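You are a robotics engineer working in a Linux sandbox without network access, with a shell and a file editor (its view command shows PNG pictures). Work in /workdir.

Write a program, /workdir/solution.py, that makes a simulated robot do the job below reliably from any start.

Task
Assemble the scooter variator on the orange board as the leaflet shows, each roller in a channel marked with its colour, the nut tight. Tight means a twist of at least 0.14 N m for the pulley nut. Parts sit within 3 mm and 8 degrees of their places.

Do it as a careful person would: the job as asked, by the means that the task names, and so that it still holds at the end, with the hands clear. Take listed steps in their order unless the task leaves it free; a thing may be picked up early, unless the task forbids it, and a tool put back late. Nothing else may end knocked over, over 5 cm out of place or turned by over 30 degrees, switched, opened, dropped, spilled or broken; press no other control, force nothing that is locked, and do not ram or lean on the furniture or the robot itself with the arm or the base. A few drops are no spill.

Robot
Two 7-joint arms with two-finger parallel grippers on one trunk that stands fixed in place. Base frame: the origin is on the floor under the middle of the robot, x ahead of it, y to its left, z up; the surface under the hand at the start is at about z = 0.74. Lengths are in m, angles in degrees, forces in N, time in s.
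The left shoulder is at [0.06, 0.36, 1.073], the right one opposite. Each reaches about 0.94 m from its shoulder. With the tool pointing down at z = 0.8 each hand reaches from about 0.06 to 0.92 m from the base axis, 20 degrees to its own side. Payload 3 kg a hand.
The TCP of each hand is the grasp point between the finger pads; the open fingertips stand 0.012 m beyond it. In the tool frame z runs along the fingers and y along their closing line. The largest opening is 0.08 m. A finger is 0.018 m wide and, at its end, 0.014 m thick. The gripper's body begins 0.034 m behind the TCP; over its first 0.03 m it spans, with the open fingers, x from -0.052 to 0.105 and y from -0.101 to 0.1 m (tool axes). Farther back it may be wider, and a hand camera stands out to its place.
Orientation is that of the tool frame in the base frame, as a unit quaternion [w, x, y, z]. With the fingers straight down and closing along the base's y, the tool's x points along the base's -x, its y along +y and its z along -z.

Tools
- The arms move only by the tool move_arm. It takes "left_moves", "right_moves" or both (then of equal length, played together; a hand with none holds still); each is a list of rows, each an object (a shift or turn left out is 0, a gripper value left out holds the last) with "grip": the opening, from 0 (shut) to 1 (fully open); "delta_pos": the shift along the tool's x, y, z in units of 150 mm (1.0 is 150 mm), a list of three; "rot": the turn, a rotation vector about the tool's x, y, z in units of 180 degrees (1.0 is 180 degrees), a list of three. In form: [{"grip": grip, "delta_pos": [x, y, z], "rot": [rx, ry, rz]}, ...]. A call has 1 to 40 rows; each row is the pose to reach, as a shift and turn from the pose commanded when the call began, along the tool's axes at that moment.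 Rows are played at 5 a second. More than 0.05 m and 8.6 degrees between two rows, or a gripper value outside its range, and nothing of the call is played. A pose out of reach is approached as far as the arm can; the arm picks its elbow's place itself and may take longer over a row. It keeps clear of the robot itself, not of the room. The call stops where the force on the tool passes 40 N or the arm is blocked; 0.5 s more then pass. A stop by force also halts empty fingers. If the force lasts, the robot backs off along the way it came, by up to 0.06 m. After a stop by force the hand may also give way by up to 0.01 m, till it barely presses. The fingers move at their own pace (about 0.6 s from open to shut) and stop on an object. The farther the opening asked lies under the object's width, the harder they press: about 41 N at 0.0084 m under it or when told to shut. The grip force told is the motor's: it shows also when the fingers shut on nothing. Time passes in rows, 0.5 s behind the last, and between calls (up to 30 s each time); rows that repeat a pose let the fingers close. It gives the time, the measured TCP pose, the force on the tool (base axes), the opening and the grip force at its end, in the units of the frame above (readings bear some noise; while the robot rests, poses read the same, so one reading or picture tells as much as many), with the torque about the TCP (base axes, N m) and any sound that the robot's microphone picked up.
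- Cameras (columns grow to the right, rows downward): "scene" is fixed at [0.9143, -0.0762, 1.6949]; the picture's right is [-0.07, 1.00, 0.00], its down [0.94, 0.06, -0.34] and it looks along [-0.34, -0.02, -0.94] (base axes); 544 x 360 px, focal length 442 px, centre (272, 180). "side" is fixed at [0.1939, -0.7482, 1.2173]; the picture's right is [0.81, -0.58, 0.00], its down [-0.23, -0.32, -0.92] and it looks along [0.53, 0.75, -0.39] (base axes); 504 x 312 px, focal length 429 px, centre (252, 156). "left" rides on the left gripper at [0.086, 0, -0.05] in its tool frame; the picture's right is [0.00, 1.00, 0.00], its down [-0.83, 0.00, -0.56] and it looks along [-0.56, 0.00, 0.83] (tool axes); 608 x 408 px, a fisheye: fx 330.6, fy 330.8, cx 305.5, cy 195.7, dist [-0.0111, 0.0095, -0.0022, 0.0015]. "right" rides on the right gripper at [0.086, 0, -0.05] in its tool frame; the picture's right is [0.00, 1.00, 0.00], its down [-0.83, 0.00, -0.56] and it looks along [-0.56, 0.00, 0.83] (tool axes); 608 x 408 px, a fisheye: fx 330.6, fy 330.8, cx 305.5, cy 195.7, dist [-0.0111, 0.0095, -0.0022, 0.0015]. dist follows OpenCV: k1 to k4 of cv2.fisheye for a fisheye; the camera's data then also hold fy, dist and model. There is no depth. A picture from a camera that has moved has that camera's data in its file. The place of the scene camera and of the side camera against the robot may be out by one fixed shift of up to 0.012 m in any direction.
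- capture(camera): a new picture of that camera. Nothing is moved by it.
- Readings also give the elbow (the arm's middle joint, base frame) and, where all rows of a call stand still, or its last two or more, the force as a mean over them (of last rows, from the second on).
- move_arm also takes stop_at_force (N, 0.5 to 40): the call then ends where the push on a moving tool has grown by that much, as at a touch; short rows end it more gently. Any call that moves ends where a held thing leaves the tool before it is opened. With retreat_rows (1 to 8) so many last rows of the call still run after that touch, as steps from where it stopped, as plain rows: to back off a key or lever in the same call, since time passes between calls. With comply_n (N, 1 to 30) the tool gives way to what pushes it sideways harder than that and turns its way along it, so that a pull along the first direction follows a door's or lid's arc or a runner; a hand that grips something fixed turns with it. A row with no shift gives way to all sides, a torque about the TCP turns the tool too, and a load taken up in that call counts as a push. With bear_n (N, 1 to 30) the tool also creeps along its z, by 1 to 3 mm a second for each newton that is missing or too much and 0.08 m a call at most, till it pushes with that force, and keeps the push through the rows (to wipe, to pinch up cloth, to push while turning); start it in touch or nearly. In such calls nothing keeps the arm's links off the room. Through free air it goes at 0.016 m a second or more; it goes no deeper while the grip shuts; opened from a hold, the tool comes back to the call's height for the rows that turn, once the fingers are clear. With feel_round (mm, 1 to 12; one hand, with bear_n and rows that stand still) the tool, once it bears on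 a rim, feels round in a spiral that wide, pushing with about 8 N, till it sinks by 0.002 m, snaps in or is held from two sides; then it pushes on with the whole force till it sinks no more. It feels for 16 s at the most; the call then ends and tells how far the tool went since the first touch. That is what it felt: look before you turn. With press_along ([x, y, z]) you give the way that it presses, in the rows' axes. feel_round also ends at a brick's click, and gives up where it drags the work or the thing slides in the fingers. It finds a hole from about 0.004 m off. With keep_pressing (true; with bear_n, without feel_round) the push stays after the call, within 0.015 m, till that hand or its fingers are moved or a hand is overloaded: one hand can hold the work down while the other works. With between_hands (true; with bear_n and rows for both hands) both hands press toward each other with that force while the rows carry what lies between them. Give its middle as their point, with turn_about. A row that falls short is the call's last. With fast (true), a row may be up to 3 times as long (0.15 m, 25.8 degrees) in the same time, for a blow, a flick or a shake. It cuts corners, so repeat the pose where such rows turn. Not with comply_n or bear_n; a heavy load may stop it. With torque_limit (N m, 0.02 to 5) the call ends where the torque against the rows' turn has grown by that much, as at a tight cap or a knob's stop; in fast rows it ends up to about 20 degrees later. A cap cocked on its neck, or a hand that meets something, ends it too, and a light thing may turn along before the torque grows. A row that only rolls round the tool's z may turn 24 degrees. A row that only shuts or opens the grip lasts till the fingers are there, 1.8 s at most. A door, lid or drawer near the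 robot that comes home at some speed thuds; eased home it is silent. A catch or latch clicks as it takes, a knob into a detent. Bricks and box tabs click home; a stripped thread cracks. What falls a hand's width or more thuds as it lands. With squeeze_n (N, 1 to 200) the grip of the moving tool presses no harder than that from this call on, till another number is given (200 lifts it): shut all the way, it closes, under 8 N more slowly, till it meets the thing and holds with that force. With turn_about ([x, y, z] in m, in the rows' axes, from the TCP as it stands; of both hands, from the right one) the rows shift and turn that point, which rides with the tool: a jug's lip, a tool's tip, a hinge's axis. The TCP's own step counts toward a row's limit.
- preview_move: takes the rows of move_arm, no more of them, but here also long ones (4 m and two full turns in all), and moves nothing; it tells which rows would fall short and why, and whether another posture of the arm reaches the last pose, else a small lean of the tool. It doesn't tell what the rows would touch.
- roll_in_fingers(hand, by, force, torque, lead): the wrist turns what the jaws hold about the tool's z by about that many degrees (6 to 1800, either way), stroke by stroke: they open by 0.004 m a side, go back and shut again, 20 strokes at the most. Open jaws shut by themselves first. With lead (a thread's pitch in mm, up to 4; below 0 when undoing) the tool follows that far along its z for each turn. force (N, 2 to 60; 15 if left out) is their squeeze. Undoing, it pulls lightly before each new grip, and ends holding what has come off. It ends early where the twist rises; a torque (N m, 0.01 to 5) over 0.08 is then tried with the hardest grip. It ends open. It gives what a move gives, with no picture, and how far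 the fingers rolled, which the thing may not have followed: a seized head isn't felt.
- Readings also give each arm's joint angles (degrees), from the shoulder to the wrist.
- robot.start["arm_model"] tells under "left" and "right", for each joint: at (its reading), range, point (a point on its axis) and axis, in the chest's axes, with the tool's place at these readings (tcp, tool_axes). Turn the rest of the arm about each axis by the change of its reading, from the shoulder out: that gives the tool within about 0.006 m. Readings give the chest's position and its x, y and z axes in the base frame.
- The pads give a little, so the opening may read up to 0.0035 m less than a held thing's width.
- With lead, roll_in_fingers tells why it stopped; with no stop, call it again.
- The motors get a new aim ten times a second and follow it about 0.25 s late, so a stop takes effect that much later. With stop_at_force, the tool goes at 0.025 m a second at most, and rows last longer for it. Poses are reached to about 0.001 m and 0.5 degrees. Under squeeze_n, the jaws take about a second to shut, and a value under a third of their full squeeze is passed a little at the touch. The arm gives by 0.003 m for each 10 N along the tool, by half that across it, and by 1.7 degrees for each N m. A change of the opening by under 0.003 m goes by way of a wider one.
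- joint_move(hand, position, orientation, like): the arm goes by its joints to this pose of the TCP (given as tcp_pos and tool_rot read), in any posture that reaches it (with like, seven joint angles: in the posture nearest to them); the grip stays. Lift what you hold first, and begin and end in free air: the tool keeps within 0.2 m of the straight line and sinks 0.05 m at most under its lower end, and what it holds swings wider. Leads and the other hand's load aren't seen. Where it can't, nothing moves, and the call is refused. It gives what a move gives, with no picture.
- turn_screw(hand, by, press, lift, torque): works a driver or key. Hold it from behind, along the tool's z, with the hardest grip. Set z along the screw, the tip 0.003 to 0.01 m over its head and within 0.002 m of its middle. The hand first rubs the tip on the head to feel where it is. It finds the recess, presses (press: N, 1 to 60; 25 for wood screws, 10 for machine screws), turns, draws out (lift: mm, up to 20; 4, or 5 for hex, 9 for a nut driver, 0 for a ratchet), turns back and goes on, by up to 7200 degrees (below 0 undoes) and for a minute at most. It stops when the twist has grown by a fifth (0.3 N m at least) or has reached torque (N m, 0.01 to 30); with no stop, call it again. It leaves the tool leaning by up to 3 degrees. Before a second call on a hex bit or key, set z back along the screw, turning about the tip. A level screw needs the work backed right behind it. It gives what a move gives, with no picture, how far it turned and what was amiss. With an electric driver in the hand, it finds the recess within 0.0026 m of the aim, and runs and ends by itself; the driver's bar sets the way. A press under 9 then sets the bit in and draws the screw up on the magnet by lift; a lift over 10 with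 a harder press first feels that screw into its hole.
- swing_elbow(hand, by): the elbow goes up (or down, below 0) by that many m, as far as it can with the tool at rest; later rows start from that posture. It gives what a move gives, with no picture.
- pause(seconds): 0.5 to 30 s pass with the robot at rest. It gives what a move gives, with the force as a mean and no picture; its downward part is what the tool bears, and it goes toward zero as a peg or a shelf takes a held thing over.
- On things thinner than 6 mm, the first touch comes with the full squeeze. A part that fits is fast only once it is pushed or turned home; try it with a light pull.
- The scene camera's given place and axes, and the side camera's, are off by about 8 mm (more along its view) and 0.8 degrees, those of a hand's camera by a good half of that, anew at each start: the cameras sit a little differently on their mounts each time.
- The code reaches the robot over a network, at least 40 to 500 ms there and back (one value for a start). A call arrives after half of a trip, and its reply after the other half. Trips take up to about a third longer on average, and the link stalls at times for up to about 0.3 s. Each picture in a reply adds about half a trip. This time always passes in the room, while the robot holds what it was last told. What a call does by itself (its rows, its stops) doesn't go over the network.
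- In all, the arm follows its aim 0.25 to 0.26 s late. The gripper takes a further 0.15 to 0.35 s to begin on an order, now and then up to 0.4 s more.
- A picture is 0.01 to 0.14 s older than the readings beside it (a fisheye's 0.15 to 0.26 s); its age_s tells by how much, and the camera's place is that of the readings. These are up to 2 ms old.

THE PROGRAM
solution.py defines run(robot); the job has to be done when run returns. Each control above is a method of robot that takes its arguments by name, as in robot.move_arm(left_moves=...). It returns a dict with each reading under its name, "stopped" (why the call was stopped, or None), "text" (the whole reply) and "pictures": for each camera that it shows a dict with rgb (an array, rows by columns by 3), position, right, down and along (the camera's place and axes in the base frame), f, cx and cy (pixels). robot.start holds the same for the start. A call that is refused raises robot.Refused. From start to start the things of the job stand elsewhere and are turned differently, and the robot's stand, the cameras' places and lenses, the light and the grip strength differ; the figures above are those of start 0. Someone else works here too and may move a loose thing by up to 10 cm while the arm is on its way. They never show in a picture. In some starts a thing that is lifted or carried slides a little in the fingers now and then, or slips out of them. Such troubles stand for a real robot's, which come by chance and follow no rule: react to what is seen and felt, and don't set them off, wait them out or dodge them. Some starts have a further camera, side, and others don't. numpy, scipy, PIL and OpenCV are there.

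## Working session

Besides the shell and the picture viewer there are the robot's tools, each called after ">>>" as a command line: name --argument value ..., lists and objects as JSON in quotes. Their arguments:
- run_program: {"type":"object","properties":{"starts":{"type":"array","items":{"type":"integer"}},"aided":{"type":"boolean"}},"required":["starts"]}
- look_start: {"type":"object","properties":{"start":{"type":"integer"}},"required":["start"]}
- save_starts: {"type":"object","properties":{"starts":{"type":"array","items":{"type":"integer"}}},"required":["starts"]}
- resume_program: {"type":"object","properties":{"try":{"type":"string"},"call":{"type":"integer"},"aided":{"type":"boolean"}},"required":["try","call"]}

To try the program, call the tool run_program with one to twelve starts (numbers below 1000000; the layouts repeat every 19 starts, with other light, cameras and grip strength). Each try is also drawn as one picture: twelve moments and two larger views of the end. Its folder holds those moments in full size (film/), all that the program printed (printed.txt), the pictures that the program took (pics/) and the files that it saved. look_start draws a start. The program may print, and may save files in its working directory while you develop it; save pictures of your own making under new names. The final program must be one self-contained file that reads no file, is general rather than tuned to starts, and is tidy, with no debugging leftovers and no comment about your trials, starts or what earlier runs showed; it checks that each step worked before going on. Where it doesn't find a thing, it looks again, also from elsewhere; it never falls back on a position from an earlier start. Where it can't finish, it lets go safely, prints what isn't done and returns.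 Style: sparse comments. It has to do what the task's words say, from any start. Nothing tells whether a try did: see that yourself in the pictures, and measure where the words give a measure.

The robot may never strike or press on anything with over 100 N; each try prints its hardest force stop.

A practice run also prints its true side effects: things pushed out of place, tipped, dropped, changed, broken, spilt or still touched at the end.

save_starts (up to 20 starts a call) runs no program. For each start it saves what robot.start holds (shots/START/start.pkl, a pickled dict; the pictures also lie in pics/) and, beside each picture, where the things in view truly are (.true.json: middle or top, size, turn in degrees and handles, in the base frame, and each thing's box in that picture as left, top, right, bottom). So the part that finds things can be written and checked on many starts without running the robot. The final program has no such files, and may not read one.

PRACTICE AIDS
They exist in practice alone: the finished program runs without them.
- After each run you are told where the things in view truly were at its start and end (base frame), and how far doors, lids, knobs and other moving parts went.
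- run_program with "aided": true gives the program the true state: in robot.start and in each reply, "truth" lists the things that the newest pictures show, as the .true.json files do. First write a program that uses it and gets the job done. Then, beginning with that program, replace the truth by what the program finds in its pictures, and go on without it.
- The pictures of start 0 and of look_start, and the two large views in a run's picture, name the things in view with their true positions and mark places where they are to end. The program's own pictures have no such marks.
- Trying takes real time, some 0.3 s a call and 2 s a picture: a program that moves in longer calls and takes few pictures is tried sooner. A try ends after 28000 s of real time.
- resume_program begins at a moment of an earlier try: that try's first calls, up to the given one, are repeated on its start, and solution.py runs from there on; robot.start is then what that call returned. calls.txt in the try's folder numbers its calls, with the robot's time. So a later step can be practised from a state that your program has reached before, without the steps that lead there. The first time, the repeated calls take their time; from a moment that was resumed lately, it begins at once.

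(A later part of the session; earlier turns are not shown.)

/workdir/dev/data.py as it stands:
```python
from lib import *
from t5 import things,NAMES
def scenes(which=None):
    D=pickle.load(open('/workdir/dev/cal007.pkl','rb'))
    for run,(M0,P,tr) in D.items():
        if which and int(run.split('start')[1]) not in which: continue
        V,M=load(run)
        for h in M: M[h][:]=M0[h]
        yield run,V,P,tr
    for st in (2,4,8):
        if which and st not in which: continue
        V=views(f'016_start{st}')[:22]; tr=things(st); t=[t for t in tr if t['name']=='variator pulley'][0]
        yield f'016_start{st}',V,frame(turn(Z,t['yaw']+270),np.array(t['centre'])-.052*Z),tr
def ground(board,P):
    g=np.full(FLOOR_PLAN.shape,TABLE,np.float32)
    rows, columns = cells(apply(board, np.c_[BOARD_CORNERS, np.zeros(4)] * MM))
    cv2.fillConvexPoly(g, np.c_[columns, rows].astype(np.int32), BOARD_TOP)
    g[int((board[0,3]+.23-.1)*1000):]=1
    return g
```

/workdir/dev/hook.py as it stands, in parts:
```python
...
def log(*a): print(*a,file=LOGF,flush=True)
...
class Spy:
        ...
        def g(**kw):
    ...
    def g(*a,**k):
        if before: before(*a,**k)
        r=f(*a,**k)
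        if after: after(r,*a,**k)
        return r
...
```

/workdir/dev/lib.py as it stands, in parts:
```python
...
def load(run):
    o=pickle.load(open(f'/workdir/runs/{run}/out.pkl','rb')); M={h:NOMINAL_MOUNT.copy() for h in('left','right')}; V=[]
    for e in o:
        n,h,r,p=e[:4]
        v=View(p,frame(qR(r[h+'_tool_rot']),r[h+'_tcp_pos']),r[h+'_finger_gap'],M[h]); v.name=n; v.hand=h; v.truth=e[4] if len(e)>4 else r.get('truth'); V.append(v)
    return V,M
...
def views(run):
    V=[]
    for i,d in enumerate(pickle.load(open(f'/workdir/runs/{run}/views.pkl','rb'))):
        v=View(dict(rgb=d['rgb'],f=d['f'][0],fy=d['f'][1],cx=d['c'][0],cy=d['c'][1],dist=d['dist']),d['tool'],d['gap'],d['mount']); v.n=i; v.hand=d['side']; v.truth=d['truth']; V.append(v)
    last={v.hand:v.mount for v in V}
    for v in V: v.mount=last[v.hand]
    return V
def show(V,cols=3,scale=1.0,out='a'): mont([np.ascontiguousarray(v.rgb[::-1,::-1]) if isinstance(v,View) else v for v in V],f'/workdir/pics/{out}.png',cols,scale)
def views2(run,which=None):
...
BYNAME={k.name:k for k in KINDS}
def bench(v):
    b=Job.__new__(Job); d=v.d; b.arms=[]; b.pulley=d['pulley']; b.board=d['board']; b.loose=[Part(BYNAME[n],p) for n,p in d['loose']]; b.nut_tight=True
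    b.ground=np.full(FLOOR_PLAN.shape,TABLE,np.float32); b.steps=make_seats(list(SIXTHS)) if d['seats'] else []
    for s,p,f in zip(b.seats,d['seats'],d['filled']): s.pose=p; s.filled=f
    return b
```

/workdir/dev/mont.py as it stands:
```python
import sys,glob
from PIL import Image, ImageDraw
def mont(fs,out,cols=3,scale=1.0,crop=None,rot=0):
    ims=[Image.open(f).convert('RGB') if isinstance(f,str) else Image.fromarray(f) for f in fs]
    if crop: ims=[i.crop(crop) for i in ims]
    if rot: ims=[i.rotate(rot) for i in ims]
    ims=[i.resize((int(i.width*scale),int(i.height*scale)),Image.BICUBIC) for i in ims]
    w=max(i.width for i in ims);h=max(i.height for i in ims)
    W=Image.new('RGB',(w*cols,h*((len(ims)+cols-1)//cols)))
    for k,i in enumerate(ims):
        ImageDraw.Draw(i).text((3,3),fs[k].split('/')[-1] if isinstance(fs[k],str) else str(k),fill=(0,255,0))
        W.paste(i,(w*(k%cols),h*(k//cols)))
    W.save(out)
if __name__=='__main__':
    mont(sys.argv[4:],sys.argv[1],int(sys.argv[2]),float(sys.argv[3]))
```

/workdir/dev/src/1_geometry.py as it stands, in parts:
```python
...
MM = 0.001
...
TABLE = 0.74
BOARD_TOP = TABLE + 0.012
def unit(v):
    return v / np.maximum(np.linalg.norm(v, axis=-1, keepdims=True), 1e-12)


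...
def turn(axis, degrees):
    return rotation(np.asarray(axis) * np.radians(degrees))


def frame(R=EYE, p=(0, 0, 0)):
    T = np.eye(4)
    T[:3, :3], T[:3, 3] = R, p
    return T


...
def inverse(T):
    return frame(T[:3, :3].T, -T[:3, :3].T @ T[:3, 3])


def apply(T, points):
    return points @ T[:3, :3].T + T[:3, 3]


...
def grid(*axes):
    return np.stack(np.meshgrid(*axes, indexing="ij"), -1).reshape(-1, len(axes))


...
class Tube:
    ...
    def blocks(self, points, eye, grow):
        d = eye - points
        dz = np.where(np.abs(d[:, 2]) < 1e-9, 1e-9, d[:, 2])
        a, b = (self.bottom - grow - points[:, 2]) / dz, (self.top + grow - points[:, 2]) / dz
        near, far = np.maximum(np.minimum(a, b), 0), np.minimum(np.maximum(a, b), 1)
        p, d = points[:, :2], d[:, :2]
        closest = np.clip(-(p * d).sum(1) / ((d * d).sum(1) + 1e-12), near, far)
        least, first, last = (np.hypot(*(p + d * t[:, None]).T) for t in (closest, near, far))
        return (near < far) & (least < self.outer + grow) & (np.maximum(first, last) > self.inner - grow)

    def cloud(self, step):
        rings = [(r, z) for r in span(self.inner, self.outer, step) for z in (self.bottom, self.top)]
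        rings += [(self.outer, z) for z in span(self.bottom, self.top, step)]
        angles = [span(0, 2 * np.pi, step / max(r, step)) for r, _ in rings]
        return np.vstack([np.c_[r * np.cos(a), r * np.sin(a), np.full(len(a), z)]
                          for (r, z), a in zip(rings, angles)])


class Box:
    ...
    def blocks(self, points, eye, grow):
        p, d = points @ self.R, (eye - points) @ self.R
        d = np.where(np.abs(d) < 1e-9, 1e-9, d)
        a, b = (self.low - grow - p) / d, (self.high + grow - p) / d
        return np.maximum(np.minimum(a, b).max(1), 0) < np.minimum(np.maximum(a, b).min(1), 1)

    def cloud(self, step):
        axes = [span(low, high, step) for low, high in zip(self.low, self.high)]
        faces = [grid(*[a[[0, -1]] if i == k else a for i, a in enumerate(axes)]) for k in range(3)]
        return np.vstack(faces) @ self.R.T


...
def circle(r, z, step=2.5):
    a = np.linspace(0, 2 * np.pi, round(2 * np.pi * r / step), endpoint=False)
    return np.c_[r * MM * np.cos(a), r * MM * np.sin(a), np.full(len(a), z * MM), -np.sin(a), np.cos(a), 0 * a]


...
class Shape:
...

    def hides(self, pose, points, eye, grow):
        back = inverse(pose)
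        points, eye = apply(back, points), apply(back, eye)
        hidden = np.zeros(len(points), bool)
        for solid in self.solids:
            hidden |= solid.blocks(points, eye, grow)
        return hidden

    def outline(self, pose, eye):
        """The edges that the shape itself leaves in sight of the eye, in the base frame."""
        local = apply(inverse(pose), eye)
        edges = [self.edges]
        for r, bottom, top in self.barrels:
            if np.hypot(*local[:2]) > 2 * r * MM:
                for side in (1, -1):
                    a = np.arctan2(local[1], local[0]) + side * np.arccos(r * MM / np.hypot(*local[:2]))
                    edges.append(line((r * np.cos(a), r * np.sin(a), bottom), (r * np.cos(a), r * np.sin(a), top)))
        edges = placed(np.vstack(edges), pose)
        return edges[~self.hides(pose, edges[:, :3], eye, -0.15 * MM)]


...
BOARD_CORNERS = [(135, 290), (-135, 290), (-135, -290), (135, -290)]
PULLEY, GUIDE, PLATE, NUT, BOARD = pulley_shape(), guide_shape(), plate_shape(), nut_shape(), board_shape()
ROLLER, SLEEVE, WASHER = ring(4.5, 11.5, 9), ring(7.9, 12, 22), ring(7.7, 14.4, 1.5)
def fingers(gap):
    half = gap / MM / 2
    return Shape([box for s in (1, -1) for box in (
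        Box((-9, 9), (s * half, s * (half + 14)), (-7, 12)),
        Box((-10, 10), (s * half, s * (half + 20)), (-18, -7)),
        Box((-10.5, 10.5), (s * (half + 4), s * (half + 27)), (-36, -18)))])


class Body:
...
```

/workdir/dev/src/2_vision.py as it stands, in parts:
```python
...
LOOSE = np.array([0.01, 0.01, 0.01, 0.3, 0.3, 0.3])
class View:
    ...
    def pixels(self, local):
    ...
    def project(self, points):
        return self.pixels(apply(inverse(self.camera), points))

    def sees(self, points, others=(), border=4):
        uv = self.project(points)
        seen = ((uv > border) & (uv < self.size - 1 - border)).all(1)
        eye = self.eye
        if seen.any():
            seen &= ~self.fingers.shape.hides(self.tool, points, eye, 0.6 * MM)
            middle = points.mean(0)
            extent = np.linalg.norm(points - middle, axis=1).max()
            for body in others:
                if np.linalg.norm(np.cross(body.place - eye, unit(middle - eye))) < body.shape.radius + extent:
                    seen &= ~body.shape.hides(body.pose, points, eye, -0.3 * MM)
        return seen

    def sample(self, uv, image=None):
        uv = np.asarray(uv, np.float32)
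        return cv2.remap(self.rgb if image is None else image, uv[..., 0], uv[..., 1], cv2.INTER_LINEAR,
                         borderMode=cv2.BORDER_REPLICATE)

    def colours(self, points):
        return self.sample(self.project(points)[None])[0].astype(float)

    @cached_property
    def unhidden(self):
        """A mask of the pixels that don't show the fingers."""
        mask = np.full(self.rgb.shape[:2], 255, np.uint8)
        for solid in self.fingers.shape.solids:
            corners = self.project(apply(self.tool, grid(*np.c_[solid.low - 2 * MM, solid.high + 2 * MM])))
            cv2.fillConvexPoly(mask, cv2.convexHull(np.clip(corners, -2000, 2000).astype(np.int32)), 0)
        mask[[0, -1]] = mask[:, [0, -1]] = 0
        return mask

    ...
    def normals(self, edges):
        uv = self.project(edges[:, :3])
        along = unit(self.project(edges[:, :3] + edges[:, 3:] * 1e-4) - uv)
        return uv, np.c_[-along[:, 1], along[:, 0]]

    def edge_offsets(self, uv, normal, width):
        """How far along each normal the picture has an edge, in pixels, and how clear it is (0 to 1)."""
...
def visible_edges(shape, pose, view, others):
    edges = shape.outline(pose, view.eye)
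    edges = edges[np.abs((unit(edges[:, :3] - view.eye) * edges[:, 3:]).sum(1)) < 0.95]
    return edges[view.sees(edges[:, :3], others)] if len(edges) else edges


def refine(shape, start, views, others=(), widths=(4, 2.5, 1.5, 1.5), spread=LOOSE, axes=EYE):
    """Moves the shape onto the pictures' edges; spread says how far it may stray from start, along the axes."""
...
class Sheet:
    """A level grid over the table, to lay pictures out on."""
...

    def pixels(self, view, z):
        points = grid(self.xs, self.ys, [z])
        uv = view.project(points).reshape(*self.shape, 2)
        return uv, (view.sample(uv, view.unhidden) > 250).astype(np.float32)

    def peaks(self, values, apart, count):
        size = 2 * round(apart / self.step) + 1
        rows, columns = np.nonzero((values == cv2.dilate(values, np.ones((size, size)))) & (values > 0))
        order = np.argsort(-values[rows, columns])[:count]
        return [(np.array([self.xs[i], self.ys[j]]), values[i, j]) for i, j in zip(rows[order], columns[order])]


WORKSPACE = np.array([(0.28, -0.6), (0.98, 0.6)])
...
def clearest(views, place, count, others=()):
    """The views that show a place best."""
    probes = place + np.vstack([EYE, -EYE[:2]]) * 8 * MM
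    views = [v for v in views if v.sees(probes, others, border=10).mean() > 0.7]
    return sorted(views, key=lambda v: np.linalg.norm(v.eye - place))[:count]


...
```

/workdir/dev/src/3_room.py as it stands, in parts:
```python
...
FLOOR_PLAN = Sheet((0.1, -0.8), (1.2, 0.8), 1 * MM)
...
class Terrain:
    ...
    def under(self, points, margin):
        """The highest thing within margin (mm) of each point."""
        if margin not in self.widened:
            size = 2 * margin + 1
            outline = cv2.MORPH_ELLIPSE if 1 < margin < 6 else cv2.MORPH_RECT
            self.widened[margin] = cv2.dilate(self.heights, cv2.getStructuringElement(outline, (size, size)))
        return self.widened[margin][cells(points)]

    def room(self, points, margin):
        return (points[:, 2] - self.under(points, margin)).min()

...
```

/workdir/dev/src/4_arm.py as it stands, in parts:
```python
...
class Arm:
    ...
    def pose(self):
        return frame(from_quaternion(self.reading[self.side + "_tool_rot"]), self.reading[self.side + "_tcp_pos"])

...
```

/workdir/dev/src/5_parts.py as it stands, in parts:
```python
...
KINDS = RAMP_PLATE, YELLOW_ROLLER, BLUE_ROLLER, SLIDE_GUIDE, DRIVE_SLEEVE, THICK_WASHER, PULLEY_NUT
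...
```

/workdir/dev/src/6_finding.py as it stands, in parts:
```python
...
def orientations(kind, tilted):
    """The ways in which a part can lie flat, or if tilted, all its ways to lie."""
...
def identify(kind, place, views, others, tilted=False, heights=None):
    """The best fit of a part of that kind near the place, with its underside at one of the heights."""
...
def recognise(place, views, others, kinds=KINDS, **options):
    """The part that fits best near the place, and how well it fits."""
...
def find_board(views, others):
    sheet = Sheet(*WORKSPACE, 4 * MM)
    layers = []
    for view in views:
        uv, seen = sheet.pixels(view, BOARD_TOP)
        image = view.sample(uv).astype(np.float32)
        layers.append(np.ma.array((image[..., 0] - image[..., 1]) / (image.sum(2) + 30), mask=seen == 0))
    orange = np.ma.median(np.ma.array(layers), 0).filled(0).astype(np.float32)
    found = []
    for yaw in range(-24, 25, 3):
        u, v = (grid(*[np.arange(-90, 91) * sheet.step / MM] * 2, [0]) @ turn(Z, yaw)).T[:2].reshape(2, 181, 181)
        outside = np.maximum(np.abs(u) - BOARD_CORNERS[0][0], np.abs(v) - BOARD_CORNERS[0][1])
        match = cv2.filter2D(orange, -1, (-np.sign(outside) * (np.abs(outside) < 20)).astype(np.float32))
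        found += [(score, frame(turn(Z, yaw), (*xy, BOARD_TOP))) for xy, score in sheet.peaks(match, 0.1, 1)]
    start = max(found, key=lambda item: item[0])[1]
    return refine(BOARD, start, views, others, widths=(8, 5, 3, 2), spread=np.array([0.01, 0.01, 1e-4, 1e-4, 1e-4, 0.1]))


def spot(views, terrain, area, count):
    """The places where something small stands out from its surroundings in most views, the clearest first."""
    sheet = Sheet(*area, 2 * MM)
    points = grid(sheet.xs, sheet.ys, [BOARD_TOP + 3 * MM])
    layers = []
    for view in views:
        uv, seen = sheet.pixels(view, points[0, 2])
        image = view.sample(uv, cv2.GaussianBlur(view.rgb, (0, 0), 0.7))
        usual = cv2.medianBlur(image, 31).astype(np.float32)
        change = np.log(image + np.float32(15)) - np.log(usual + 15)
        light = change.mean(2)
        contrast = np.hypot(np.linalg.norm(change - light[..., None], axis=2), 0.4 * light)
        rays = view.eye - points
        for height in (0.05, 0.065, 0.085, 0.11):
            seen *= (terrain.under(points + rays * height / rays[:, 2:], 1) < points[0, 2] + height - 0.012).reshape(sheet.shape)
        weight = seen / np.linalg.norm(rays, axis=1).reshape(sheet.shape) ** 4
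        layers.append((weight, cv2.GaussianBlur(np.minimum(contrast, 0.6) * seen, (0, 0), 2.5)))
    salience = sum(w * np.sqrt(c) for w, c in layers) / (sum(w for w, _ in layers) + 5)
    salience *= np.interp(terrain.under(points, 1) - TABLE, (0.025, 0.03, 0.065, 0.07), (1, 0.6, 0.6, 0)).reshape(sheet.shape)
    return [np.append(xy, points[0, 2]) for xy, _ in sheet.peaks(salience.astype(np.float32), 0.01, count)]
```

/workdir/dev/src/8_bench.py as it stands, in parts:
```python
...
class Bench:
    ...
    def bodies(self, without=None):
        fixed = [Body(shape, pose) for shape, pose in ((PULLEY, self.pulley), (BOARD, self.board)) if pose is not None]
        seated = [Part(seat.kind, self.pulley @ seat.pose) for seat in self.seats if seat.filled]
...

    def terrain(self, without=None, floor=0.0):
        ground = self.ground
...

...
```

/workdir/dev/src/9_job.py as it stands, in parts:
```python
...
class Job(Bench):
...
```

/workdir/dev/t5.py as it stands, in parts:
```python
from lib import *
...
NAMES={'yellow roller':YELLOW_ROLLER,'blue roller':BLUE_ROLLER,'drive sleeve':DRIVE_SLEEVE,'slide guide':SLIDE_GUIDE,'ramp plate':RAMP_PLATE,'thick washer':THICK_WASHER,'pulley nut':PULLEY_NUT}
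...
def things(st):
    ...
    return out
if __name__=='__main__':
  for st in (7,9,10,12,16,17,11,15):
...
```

```bash
cd /workdir/dev && python3 - <<'EOF'
def sub(path, a, b, n=1):
    s=open(path).read()
    assert s.count(a)>=1, (path, a)
    assert n!=1 or s.count(a)==1, (path,a,s.count(a))
    open(path,'w').write(s.replace(a,b))
def cut(path,a,b,new):
    s=open(path).read(); i=s.index(a); j=s.index(b,i+1) if b else len(s)
    open(path,'w').write(s[:i]+new+s[j:])
open('ed.py','w').write('''def sub(path, a, b, n=1):
    path='/workdir/dev/src/'+[f for f in __import__('os').listdir('/workdir/dev/src') if f.startswith(str(path))][0]
    s=open(path).read()
    assert s.count(a)>=1, (path, a)
    assert n!=1 or s.count(a)==1, (path,a,s.count(a))
    open(path,'w').write(s.replace(a,b))
def cut(path,a,b,new):
    path='/workdir/dev/src/'+[f for f in __import__('os').listdir('/workdir/dev/src') if f.startswith(str(path))][0]
    s=open(path).read(); i=s.index(a); j=s.index(b,i+1) if b else len(s)
    open(path,'w').write(s[:i]+new+s[j:])
''')
EOF
python3 - <<'EOF'
import sys; sys.path.insert(0,'/workdir/dev')
from ed import *
cut(2,'''    @cached_property
    def unhidden''','''    @cached_property
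    def responses''','''    def mask(self, bodies=()):
        """The pixels that show neither the fingers nor those bodies."""
        mask = np.full(self.rgb.shape[:2], 255, np.uint8)
        for body in [self.fingers, *bodies]:
            for solid in body.shape.solids:
                points = (solid.cloud(0.02)[:, None] + grid(*[(-2 * MM, 2 * MM)] * 3)).reshape(-1, 3)
                uv = np.clip(self.project(apply(body.pose, points)), -2000, 2000)
                cv2.fillConvexPoly(mask, cv2.convexHull(uv.astype(np.int32)), 0)
        mask[[0, -1]] = mask[:, [0, -1]] = 0
        return mask

''')
sub(2,'''    def pixels(self, view, z):
        points = grid(self.xs, self.ys, [z])
        uv = view.project(points).reshape(*self.shape, 2)
        return uv, (view.sample(uv, view.unhidden) > 250).astype(np.float32)
''','''    def pixels(self, view, z, others=()):
        uv = view.project(grid(self.xs, self.ys, [z])).reshape(*self.shape, 2)
        return uv, (view.sample(uv, view.mask(others)) > 250).astype(np.float32)
''')
sub(3,'view.unhidden','view.mask()')
sub(6,'uv, seen = sheet.pixels(view, BOARD_TOP)\n','uv, seen = sheet.pixels(view, BOARD_TOP, others)\n')
cut(6,'def spot(',None,'''def off_board(board, points):
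    """How far the points lie outside the board's outline."""
    return (np.abs(apply(inverse(board), points)[..., :2]) - np.array(BOARD_CORNERS[0]) * MM).max(-1)


def spot(views, terrain, known, board, area, count):
    """The places where something small and unknown stands out in most views; the clearest, near the board, first."""
    sheet = Sheet(*area, 2 * MM)
    points = grid(sheet.xs, sheet.ys, [BOARD_TOP + 3 * MM])
    neutral = (np.indices(sheet.shape).sum(0) % 2 * 255).astype(np.uint8)[..., None]
    total, weights = 0, 5
    for view in views:
        uv, seen = sheet.pixels(view, points[0, 2], known)
        image = view.sample(uv, cv2.GaussianBlur(view.rgb, (0, 0), 0.7))
        usual = cv2.medianBlur(np.where(seen[..., None], image, neutral), 31).astype(np.float32)
        change = np.log(image + np.float32(15)) - np.log(usual + 15)
        light = change.mean(2)
        contrast = np.hypot(np.linalg.norm(change - light[..., None], axis=2), 0.4 * light)
        rays = view.eye - points
        for height in (0.05, 0.065, 0.085, 0.11):
            passing = points + rays * height / rays[:, 2:]
            seen *= (terrain.under(passing, 1) < passing[:, 2] - 0.012).reshape(sheet.shape)
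        weight = seen / np.linalg.norm(rays, axis=1).reshape(sheet.shape) ** 4
        total += weight * np.sqrt(cv2.GaussianBlur(np.minimum(contrast, 0.6) * seen, (0, 0), 2.5))
        weights += weight
    prior = np.interp(terrain.under(points, 1) - TABLE, (0.025, 0.03, 0.065, 0.07), (1, 0.6, 0.6, 0))
    prior *= np.interp(off_board(board, points), (0.08, 0.22), (1, 0.5))
    salience = (total / weights * prior.reshape(sheet.shape)).astype(np.float32)
    return [np.append(xy, points[0, 2]) for xy, _ in sheet.peaks(salience, 0.01, count)]
''')
EOF
cat > u4.py <<'EOF'
from data import *
import resource
out={}
for run,V,P,tr in scenes():
    b=Job.__new__(Job); b.arms=[]; b.pulley=P; b.loose=[]; b.steps=[]
    b.board=find_board(V,[Body(PULLEY,P)]).pose
    b.ground=ground(b.board,P); b.ground[b.ground<.9]=TABLE
    pl=np.array(spot(V,b.terrain(),b.bodies(),b.board,WORKSPACE,120))
    ranks=[]
    for t in tr:
        if t['name'] in NAMES and t['name']!='ramp plate':
            d=np.linalg.norm(pl[:,:2]-t['centre'][:2],axis=1); k=np.nonzero(d<(.024 if 'sleeve' in t['name'] else .015))[0]
            ranks.append(f"{t['name'].split()[-1][0]}{k[0] if len(k) else 'X'}")
    print(run,*ranks,flush=True); out[run]=(b.board,pl)
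pickle.dump(out,open('spots.pkl','wb'))
print(resource.getrusage(0).ru_maxrss/1e3)
EOF
python3 u4.py
```

```text
007_start0 r19 rX r18 r8 r25 r7 g1 g5 g0 s9 w10 n6
007_start1 rX rX r30 rX r21 r10 g26 g27 g0 s2 w38 n25
007_start3 r27 r9 r28 r3 r32 r1 g20 g2 g0 s15 w10 n18
007_start5 r26 rX r28 r9 r23 r12 g27 g4 g3 s8 w11 n5
007_start7 rX r65 r21 r12 r24 r7 g1 g13 g0 s28 w17 n9
007_start9 r17 r4 r20 r5 r19 r2 g0 g1 g18 s3 w42 n21
007_start11 r20 rX r22 rX r21 r8 g1 g4 g6 s17 w10 n0
007_start12 r36 r8 r34 r7 r35 r72 g1 g4 g3 s58 w11 n0
007_start15 rX rX r25 rX r20 r3 g1 g38 g16 s36 w13 n0
007_start16 r27 r9 r23 r7 r29 r6 g14 g2 g0 sX w12 n1
007_start17 rX r9 r26 rX r19 r7 g2 g14 g1 s12 w18 n31
007_start29 r22 rX r29 rX r37 r13 g41 g7 g1 s4 w16 n24
016_start2 r15 rX r27 rX r24 r8 g0 g14 g1 s55 w13 n5
016_start4 rX r5 r18 r7 r27 r6 g9 g0 g13 s46 w17 n22
016_start8 rX rX rX rX r29 r5 g0 g3 g7 sX w18 n1
174.296
```

```bash
cd /workdir/dev && cat > u5.py <<'EOF'
from lib import *
import cProfile,pstats,re
V=views2('017_start9',range(0,62)); C=pickle.load(open('cal017.pkl','rb'))['017_start9']
for v in V[:62]: v.mount=C[v.hand]
b=bench(V[40]); b.pulley=C['Pleft']
for k in KINDS: print(k.name,len(orientations(k,False)),len(orientations(k,True)))
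def f():
    for p,vs in (((678,128),(40,41)),((728,194),(41,40)),((492,76),(49,50)),((664,-346),(27,60))):
        r=recognise(np.array([*p,755])/1e3,[V[i] for i in vs],b.bodies(),KINDS[1:]); print(r[0] and r[0].kind.name,r[1])
cProfile.run('f()','p.out'); pstats.Stats('p.out').sort_stats('cumtime').print_stats(16)
EOF
python3 u5.py | cut -c1-140
```

```text
ramp plate 41 1640
yellow roller 16 69
blue roller 16 69
slide guide 78 865
drive sleeve 27 322
washer 1 68
nut 17 187
blue roller 0.6294533310112547
slide guide 0.8638775200707833
drive sleeve 0.5367270185307151
nut 0.6973006326534885
Mon Dec 21 21:02:27 2026    p.out

         745192 function calls (744742 primitive calls) in 5.905 seconds

   Ordered by: cumulative time
   List reduced from 195 to 16 due to restriction <16>

   ncalls  tottime  percall  cumtime  percall filename:lineno(function)
        1    0.000    0.000    5.905    5.905 {built-in method builtins.exec}
        1    0.000    0.000    5.905    5.905 <string>:1(<module>)
        1    0.000    0.000    5.905    5.905 /workdir/dev/u5.py:7(f)
        4    0.001    0.000    5.904    1.476 /workdir/dev/src/6_finding.py:46(recognise)
       20    0.004    0.000    5.796    0.290 /workdir/dev/src/6_finding.py:27(identify)
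 1264/816    0.001    0.000    3.144    0.004 {built-in method builtins.max}
       20    0.000    0.000    3.143    0.157 /workdir/dev/src/2_vision.py:188(best_fit)
       72    0.001    0.000    3.143    0.044 /workdir/dev/src/2_vision.py:189(<genexpr>)
       52    0.122    0.002    3.142    0.060 /workdir/dev/src/2_vision.py:135(refine)
       20    0.218    0.011    2.631    0.132 /workdir/dev/src/2_vision.py:163(scan)
      478    0.080    0.000    2.195    0.005 /workdir/dev/src/2_vision.py:42(sees)
     2493    0.074    0.000    2.067    0.001 /workdir/dev/src/1_geometry.py:191(hides)
      416    0.029    0.000    1.883    0.005 /workdir/dev/src/2_vision.py:129(visible_edges)
    13782    0.898    0.000    1.511    0.000 /workdir/dev/src/1_geometry.py:118(blocks)
     1528    0.099    0.000    1.065    0.001 /workdir/dev/src/1_geometry.py:199(outline)
    41511    1.059    0.000    1.059    0.000 {method 'reduce' of 'numpy.ufunc' objects}
```

```bash
cd /workdir/dev && python3 - <<'EOF'
from ed import *
sub(1,'''        p, d = points @ self.R, (eye - points) @ self.R
        d = np.where(np.abs(d) < 1e-9, 1e-9, d)
        a, b = (self.low - grow - p) / d, (self.high + grow - p) / d
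        return np.maximum(np.minimum(a, b).max(1), 0) < np.minimum(np.maximum(a, b).min(1), 1)
''','''        p, d = self.R.T @ points.T, self.R.T @ (eye - points).T + 1e-13
        a, b = (self.low[:, None] - grow - p) / d, (self.high[:, None] + grow - p) / d
        return np.minimum(a, b).max(0, initial=0) < np.maximum(a, b).min(0, initial=1)
''')
sub(1,'''        d = eye - points
        dz = np.where(np.abs(d[:, 2]) < 1e-9, 1e-9, d[:, 2])
        a, b = (self.bottom - grow - points[:, 2]) / dz, (self.top + grow - points[:, 2]) / dz
        near, far = np.maximum(np.minimum(a, b), 0), np.minimum(np.maximum(a, b), 1)
        p, d = points[:, :2], d[:, :2]
        closest = np.clip(-(p * d).sum(1) / ((d * d).sum(1) + 1e-12), near, far)
        least, first, last = (np.hypot(*(p + d * t[:, None]).T) for t in (closest, near, far))
''','''        (x, y, z), (dx, dy, dz) = points.T, (eye - points).T + 1e-13
        a, b = (self.bottom - grow - z) / dz, (self.top + grow - z) / dz
        near, far = np.maximum(np.minimum(a, b), 0), np.minimum(np.maximum(a, b), 1)
        closest = np.minimum(np.maximum(-(x * dx + y * dy) / (dx * dx + dy * dy), near), far)
        least, first, last = (np.hypot(x + dx * t, y + dy * t) for t in (closest, near, far))
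''')
cut(1,'''    def hides(self, pose''','''    def outline(''','''    @cached_property
    def spheres(self):
        """The middles and radii of spheres that hold the solids."""
        corners = np.array([(cloud.min(0), cloud.max(0)) for cloud in (s.cloud(4 * MM) for s in self.solids)])
        return corners.mean(1), np.linalg.norm(corners[:, 1] - corners[:, 0], axis=1) / 2 + MM

    def hides(self, pose, points, eye, grow):
        back = inverse(pose)
        points, eye = apply(back, points), apply(back, eye)
        middles, radii = self.spheres
        sight = unit(points[0] - eye)
        aside = [np.linalg.norm(rays - np.outer(rays @ sight, sight), axis=1) for rays in (points - eye, middles - eye)]
        hidden = np.zeros(len(points), bool)
        for k in np.nonzero(aside[1] < radii + aside[0].max())[0]:
            hidden |= self.solids[k].blocks(points, eye, grow)
        return hidden

''')
cut(2,'''        eye = self.eye
        if seen.any():''','''    def sample(''','''        if seen.any():
            eye = self.eye
            seen &= ~self.fingers.shape.hides(self.tool, points, eye, 0.6 * MM)
            middle = points.mean(0)
            extent = np.linalg.norm(points - middle, axis=1).max()
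            aside = np.cross(np.reshape([body.place for body in others], (-1, 3)) - eye, unit(middle - eye))
            for body, apart in zip(others, np.linalg.norm(aside, axis=1)):
                if apart < body.shape.radius + extent:
                    seen &= ~body.shape.hides(body.pose, points, eye, -0.3 * MM)
        return seen

''')
EOF
python3 u5.py | cut -c1-140 | tail -27
```

```text
nut 0.6973006326534885
Mon Dec 21 21:03:08 2026    p.out

         603075 function calls (602625 primitive calls) in 3.449 seconds

   Ordered by: cumulative time
   List reduced from 204 to 16 due to restriction <16>

   ncalls  tottime  percall  cumtime  percall filename:lineno(function)
        1    0.000    0.000    3.449    3.449 {built-in method builtins.exec}
        1    0.000    0.000    3.449    3.449 <string>:1(<module>)
        1    0.000    0.000    3.449    3.449 /workdir/dev/u5.py:7(f)
        4    0.001    0.000    3.449    0.862 /workdir/dev/src/6_finding.py:46(recognise)
       20    0.003    0.000    3.418    0.171 /workdir/dev/src/6_finding.py:27(identify)
 1393/945    0.001    0.000    1.727    0.002 {built-in method builtins.max}
       20    0.000    0.000    1.727    0.086 /workdir/dev/src/2_vision.py:189(best_fit)
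       72    0.001    0.000    1.726    0.024 /workdir/dev/src/2_vision.py:190(<genexpr>)
       52    0.095    0.002    1.725    0.033 /workdir/dev/src/2_vision.py:136(refine)
       20    0.166    0.008    1.676    0.084 /workdir/dev/src/2_vision.py:164(scan)
     1528    0.075    0.000    0.906    0.001 /workdir/dev/src/1_geometry.py:205(outline)
     2493    0.140    0.000    0.844    0.000 /workdir/dev/src/1_geometry.py:194(hides)
      416    0.021    0.000    0.741    0.002 /workdir/dev/src/2_vision.py:130(visible_edges)
      478    0.042    0.000    0.566    0.001 /workdir/dev/src/2_vision.py:42(sees)
        6    0.191    0.032    0.486    0.081 /workdir/dev/src/2_vision.py:75(responses)
```

```bash
cd /workdir/dev && cat > u6.py <<'EOF'
from data import *
import re
def crop(v,pose):
    return None
def feats(kind,fit,vs,others):
    pts=apply(fit.pose,kind.shape.sparse_cloud*0.85)
    col=np.vstack([v.colours(pts)[v.sees(pts,others)] for v in vs]+[np.ones(3)])
    ring=fit.pose[:3,3]+np.vstack([circle(r,0,8)[:,:3] for r in (kind.shape.radius*1000+8,kind.shape.radius*1000+20)])
    bg=np.vstack([v.colours(ring) for v in vs])
    fing=np.vstack([v.colours(apply(v.tool,grid([.0105],[-.012,-.008,.008,.012],[-.022,-.026,-.03]))) for v in vs])
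    return col,np.median(bg,0),np.median(fing,0)
def label(tr,kind,pose):
    for t in tr:
        if NAMES.get(t['name']) is not None and NAMES[t['name']].shape is kind.shape and np.linalg.norm(np.array(t['centre'])[:2]-pose[:2,3])<.005: return t['name']
    near=[t for t in tr if t['name'] in NAMES and np.linalg.norm(np.array(t['centre'])[:2]-pose[:2,3])<.018]
    return 'other' if near else None
def one(run,rank,place,vs,b,tr,out):
    others=b.bodies(); T=b.terrain() if not hasattr(b,'T') else b.T; b.T=T
    for kind in KINDS[2:]:
        f=identify(kind,place,vs,others)
        if f.quality<.3: continue
        c=apply(f.pose,kind.shape.sparse_cloud)
        out.append(dict(run=run,rank=rank,kind=kind.name,q=f.quality,n=f.count,pose=f.pose,label=label(tr,kind,f.pose),feats=feats(kind,f,vs,others),
          under=np.mean(c[:,2]<T.under(c,0)-.003),room=T.room(c,3),each=[(lambda g:(g.quality,g.count))(refine(kind.shape,f.pose,[v],others,widths=(1.5,),spread=LOOSE/1000)) for v in vs],vs=[getattr(v,'n',0) for v in vs]))
out=[]
if sys.argv[1]=='far':
  S=pickle.load(open('spots.pkl','rb'))
  for run,V,P,tr in scenes():
    b=Job.__new__(Job); b.arms=[]; b.pulley=P; b.loose=[]; b.steps=[]; b.board=S[run][0]; b.ground=np.full(FLOOR_PLAN.shape,TABLE,np.float32)
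    T=b.terrain(); pl=spot(V,T,[Body(PULLEY,P)],b.board,WORKSPACE,50)
    for k,p in enumerate(pl):
        vs=clearest(V,p,2,b.bodies())
        if vs: one(run,k,p,vs,b,tr,out)
else:
  C=pickle.load(open('cal017.pkl','rb'))
  for st in (0,7,9):
    run=f'017_start{st}'; L=open(f'../runs/{run}/log.txt').read().split('SEARCHED')[0]
    R=[(np.array([float(a),float(b),755])/1e3,[int(c),int(d)]) for a,b,c,d in re.findall(r'recognise \[ *([-\d.]+) +([-\d.]+)\] v(\d+),(\d+)  ->',L)]
    V=views2(run,range(0,110))
    for v in V[:110]: v.mount=C[run][v.hand]
    b=bench(V[60]); b.loose=[]; b.pulley=C[run]['Pleft' if st==9 else 'Pright']
    for k,(p,vs) in enumerate(R): one(run,k,p,[V[i] for i in vs],b,things(st),out)
pickle.dump(out,open(f'fits_{sys.argv[1]}.pkl','wb'))
EOF
(time python3 u6.py far) 2>&1 | tail -5 & (time python3 u6.py close) 2>&1 | tail -5; wait
```

```text
real	4m29.123s
user	4m0.974s
sys	0m0.753s
Still running in the background as job /tmp/bash_jobs.1000/8735f998fa00 (pid 4380).
```

```bash
cd /workdir/dev && cat > u7.py <<'EOF'
from lib import *
for nm in('close','far'):
    D=pickle.load(open(f'fits_{nm}.pkl','rb'))
    for kind in KINDS[2:]:
        E=[d for d in D if d['kind']==kind.name]
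        def row(d):
            col,bg,fg=d['feats']; m=np.median(col,0); hi=np.percentile(col,75,axis=0)
            return f"{d['run'][4:]:8} r{d['rank']:2} q{d['q']:.2f} n{d['n']:3} minq{min(e[0] for e in d['each']):.2f} und{d['under']:.2f} room{d['room']*1000:5.1f} med{m.astype(int)} hi{hi.astype(int)} bg{bg.astype(int)} {(d['label'] or '')[:6]}"
        T=sorted([d for d in E if d['label'] not in(None,'other')],key=lambda d:d['q']); F=sorted([d for d in E if d['label'] is None and d['under']<.12 and d['room']<.004 and d['n']>50],key=lambda d:-d['q'])
        print('==',nm,kind.name,len(T),len(F),'true q',np.round([d['q'] for d in T],2)[::max(1,len(T)//12)], 'true under/room',max(d['under'] for d in T),max(d['room'] for d in T)*1000)
        if nm=='close':
          for d in T[:3]: print('  T',row(d))
          for d in F[:3]: print('  F',row(d))
        else: print('   false',np.round([d['q'] for d in F],2)[[0,5,10,20,40,min(80,len(F)-1)]] if len(F)>40 else len(F))
EOF
python3 u7.py
```

```text
== close blue roller 18 47 true q [0.33 0.47 0.57 0.58 0.59 0.59 0.59 0.59 0.6  0.62 0.63 0.63 0.63 0.69 0.69 0.72 0.76 0.87] true under/room 0.49514563106796117 -2.370800998749756
  T start7   r27 q0.33 n137 minq0.21 und0.00 room -3.7 med[ 61  87 165] hi[ 85 104 198] bg[161  97  57] blue r
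  T start7   r25 q0.47 n128 minq0.33 und0.06 room -5.3 med[ 67  85 168] hi[ 85 112 209] bg[176 103  68] blue r
  T start9   r32 q0.57 n118 minq0.42 und0.00 room -2.6 med[155 130  35] hi[178 153  48] bg[132  78  47] yellow
  F start0   r82 q0.52 n 70 minq0.49 und0.00 room  1.6 med[106  85  63] hi[114  91  68] bg[131  87  69] 
  F start9   r79 q0.44 n 95 minq0.27 und0.00 room -0.4 med[124 103  81] hi[133 110  87] bg[144 104  74] 
  F start7   r74 q0.41 n126 minq0.19 und0.00 room  1.6 med[177 167 161] hi[182 171 165] bg[160 138 113] 
== close slide guide 10 45 true q [0.33 0.54 0.68 0.73 0.76 0.79 0.81 0.82 0.82 0.86] true under/room 0.2818181818181818 11.241385578842799
  T start7   r13 q0.33 n110 minq0.06 und0.00 room 11.2 med[161 150 135] hi[224 215 197] bg[124  97  66] slide 
  T start7   r33 q0.54 n147 minq0.50 und0.00 room -1.4 med[143 129 120] hi[210 208 202] bg[141  84  55] slide 
  T start9   r41 q0.68 n148 minq0.65 und0.00 room -0.7 med[139 135 126] hi[177 177 171] bg[110  84  58] slide 
  F start9   r 1 q0.43 n117 minq0.31 und0.00 room -1.3 med[36 49 82] hi[ 83  93 132] bg[92 84 71] 
  F start9   r10 q0.42 n115 minq0.33 und0.00 room  0.2 med[85 27 19] hi[171  85  85] bg[143  97  85] 
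  F start0   r72 q0.42 n127 minq0.38 und0.00 room -0.3 med[141 125 117] hi[154 136 129] bg[123 103  81] 
== close drive sleeve 3 49 true q [0.4  0.64 0.67] true under/room 0.0 0.2588219780454981
  T start7   r52 q0.40 n202 minq0.37 und0.00 room -0.9 med[100  69  51] hi[114  95  99] bg[148  90  60] drive 
  T start9   r14 q0.64 n196 minq0.59 und0.00 room -1.8 med[116 105  98] hi[163 156 155] bg[134 109  86] drive 
  T start0   r 5 q0.67 n172 minq0.55 und0.00 room  0.3 med[147  95  69] hi[164 134 123] bg[203 141  91] drive 
  F start9   r 2 q0.46 n190 minq0.39 und0.05 room -4.1 med[ 53  75 126] hi[117 130 164] bg[108  90  70] 
  F start7   r 0 q0.46 n190 minq0.36 und0.08 room -4.5 med[ 69  92 169] hi[159 173 224] bg[143 125 115] 
  F start9   r69 q0.45 n111 minq0.05 und0.00 room  0.8 med[70 51 39] hi[93 63 47] bg[87 73 60] 
== close washer 3 0 true q [0.75 0.79 0.85] true under/room 0.0 1.6059228818212645
  T start7   r 1 q0.75 n173 minq0.72 und0.00 room  1.6 med[124 117 112] hi[166 158 155] bg[194 111  64] thick 
  T start0   r 4 q0.79 n173 minq0.76 und0.00 room  0.4 med[94 89 84] hi[99 93 90] bg[198 105  48] thick 
  T start9   r 5 q0.85 n157 minq0.81 und0.00 room -1.6 med[90 75 74] hi[180 178 181] bg[166  92  51] thick 
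== close nut 3 48 true q [0.7  0.71 0.78] true under/room 0.0 1.3875323686586283
  T start9   r46 q0.70 n152 minq0.69 und0.00 room -2.1 med[70 61 53] hi[143 137 133] bg[142 118  91] pulley
  T start7   r11 q0.71 n147 minq0.70 und0.00 room  1.4 med[110  92  86] hi[163 149 145] bg[176 110  75] pulley
  T start0   r11 q0.78 n153 minq0.74 und0.00 room  0.1 med[127  84  69] hi[175 160 152] bg[221 130  78] pulley
  F start0   r82 q0.52 n 66 minq0.51 und0.00 room -1.1 med[103  80  60] hi[109  86  64] bg[113  85  62] 
  F start9   r 2 q0.46 n125 minq0.32 und0.00 room -1.1 med[ 52  73 119] hi[ 59  78 129] bg[109  92  81] 
  F start9   r16 q0.46 n115 minq0.45 und0.00 room  0.5 med[229 201 122] hi[246 215 137] bg[102  85  57] 
== far blue roller 89 152 true q [0.47 0.56 0.61 0.63 0.64 0.65 0.67 0.68 0.68 0.7  0.72 0.74 0.76] true under/room 0.2669902912621359 1.2634231096871895
   false [0.65 0.5  0.48 0.44 0.41 0.36]
== far slide guide 44 177 true q [0.43 0.56 0.61 0.69 0.71 0.72 0.74 0.76 0.77 0.78 0.8  0.82 0.83 0.87 0.9 ] true under/room 0.23030303030303031 2.1611398824564754
   false [0.74 0.61 0.52 0.49 0.43 0.38]
== far drive sleeve 13 140 true q [0.42 0.52 0.58 0.58 0.64 0.67 0.69 0.71 0.72 0.73 0.75 0.76 0.78] true under/room 0.07602339181286549 4.913958027229159
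   false [0.65 0.53 0.5  0.44 0.41 0.35]
== far washer 1 22 true q [0.75] true under/room 0.0 -1.6035698933902776
   false 22
== far nut 15 165 true q [0.49 0.54 0.59 0.63 0.63 0.64 0.64 0.65 0.65 0.66 0.66 0.71 0.74 0.76 0.77] true under/room 0.32608695652173914 5.100204363681304
   false [0.66 0.55 0.5  0.47 0.42 0.38]
```

```bash
cd /workdir/dev && cat > u8.py <<'EOF'
from lib import *
C=pickle.load(open('cal017.pkl','rb')); D=pickle.load(open('fits_close.pkl','rb'))
ims=[]; cache={}
def detail(v,shape,pose,others,scale=5,box=36):
    im=cv2.resize(v.rgb,None,fx=scale,fy=scale,interpolation=cv2.INTER_CUBIC)
    e=visible_edges(shape,pose,v,others); uv,nr=v.normals(e); o,w=v.edge_offsets(uv,nr,1.5); g=w*np.exp(-.5*(o/.8)**2)
    for u,q in zip(uv,g): cv2.circle(im,tuple(np.round((u+.5)*scale-.5).astype(int).tolist()),2,(int(255*(1-q)),int(255*q),0),-1)
    c=(v.project(pose[:3,3])*scale).astype(int); b=box*scale; im=cv2.copyMakeBorder(im,2*b,2*b,2*b,2*b,cv2.BORDER_CONSTANT); c=np.clip(c,-b,v.size*scale+b)+2*b
    return np.ascontiguousarray(im[c[1]-b:c[1]+b,c[0]-b:c[0]+b][::-1,::-1])
if __name__=='__main__':
  T=[d for d in D if d['label'] not in(None,'other')]
  for d in [d for d in T if 'roller' in d['kind'] and d['run'][-1]=='9'][:3]+[d for d in T if 'sleeve' in d['kind']]:
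    V=views2(d['run'],d['vs'])
    for i in d['vs']:
        v=V[i]; v.mount=C[d['run']][v.hand]; ims.append(detail(v,BYNAME[d['kind']].shape,d['pose'],[],*((5,30) if 'roller' in d['kind'] else (3,50))))
  show(ims,6)
EOF
python3 u8.py
```

```text
(no output)
```

View /workdir/pics/a.png

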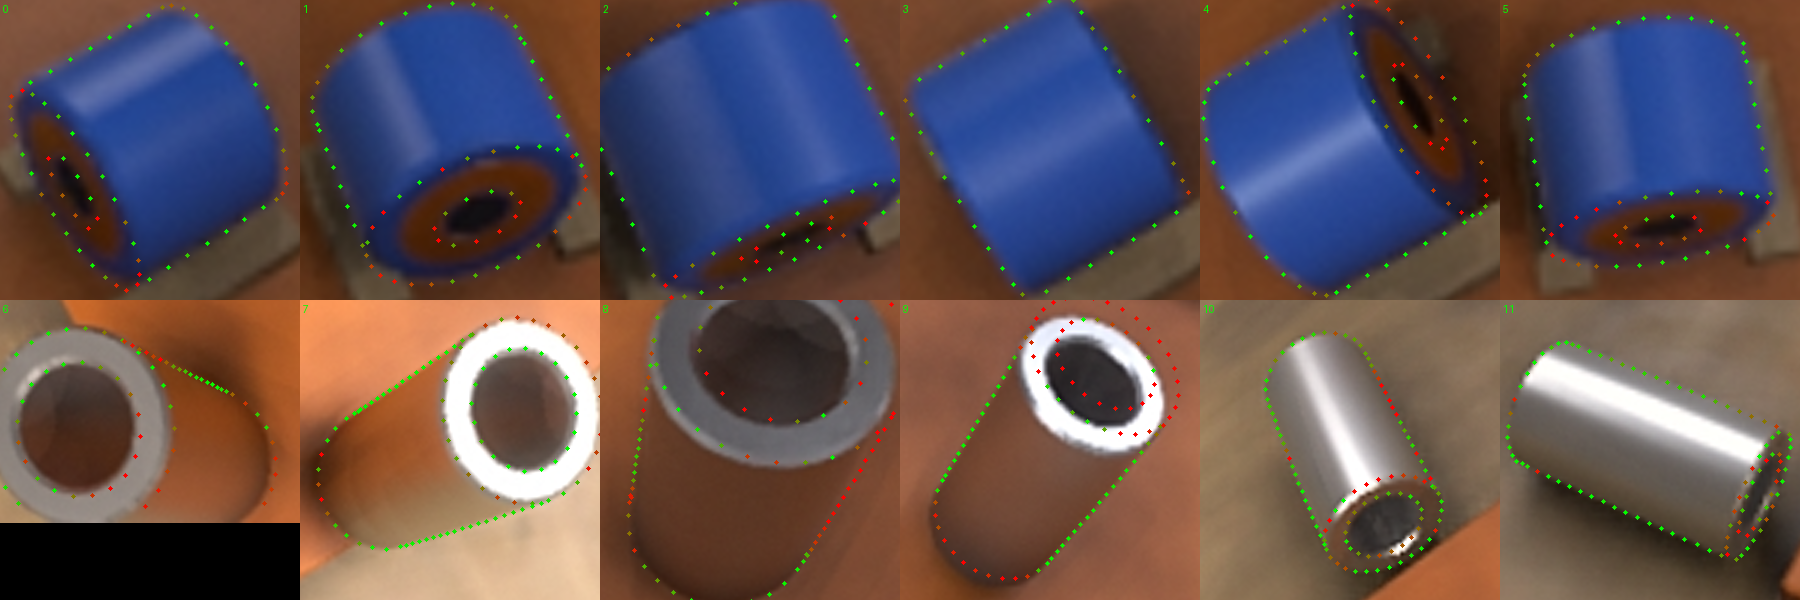

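```bash
cd /workdir/dev && cat > u9.py <<'EOF'
from lib import *
# radial profile of roller end faces, from 016 hover views (well calibrated)
prof=[];rs=np.arange(1,14,.1)
for st in (1,4,8):
    V=views(f'016_start{st}'); from t5 import things
    for t in things(st):
        if 'roller' not in t['name']: continue
        c=np.array(t['centre']); P=frame(turn(X,90),c)
        vs=[v for v in V[22:34] if np.linalg.norm(v.eye-c)<.21 and v.sees(c[None]+[[0,0,0],[0,.012,0],[0,-.012,0]],border=25).all()]
        for v in vs:
            f=refine(ROLLER,P,[v],spread=np.array([.002]*3+[.03]*3))
            if f.quality<.6: continue
            loc=apply(inverse(f.pose),v.eye); s=np.sign(loc[2]); 
            if abs(unit(loc)[2])<.55: continue
            a=np.arctan2(loc[1],loc[0])+np.pi/2+np.concatenate([np.linspace(-.5,.5,7),np.pi+np.linspace(-.5,.5,7)])
            pts=np.array([[r*MM*np.cos(b),r*MM*np.sin(b),s*.009] for r in rs for b in a])
            col=v.colours(apply(f.pose,pts)).reshape(len(rs),-1,3).mean(1); g=np.linalg.norm(np.gradient(col,axis=0),axis=1); prof.append(g/g.max())
p=np.mean(prof,0); print(len(prof),[(round(rs[i],1),round(p[i],2)) for i in range(1,len(rs)-1) if p[i]>p[i-1] and p[i]>p[i+1]])
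EOF
python3 u9.py
```

```text
12 [(np.float64(3.7), np.float64(0.86)), (np.float64(8.2), np.float64(0.8)), (np.float64(11.2), np.float64(0.63)), (np.float64(13.6), np.float64(0.12))]
```

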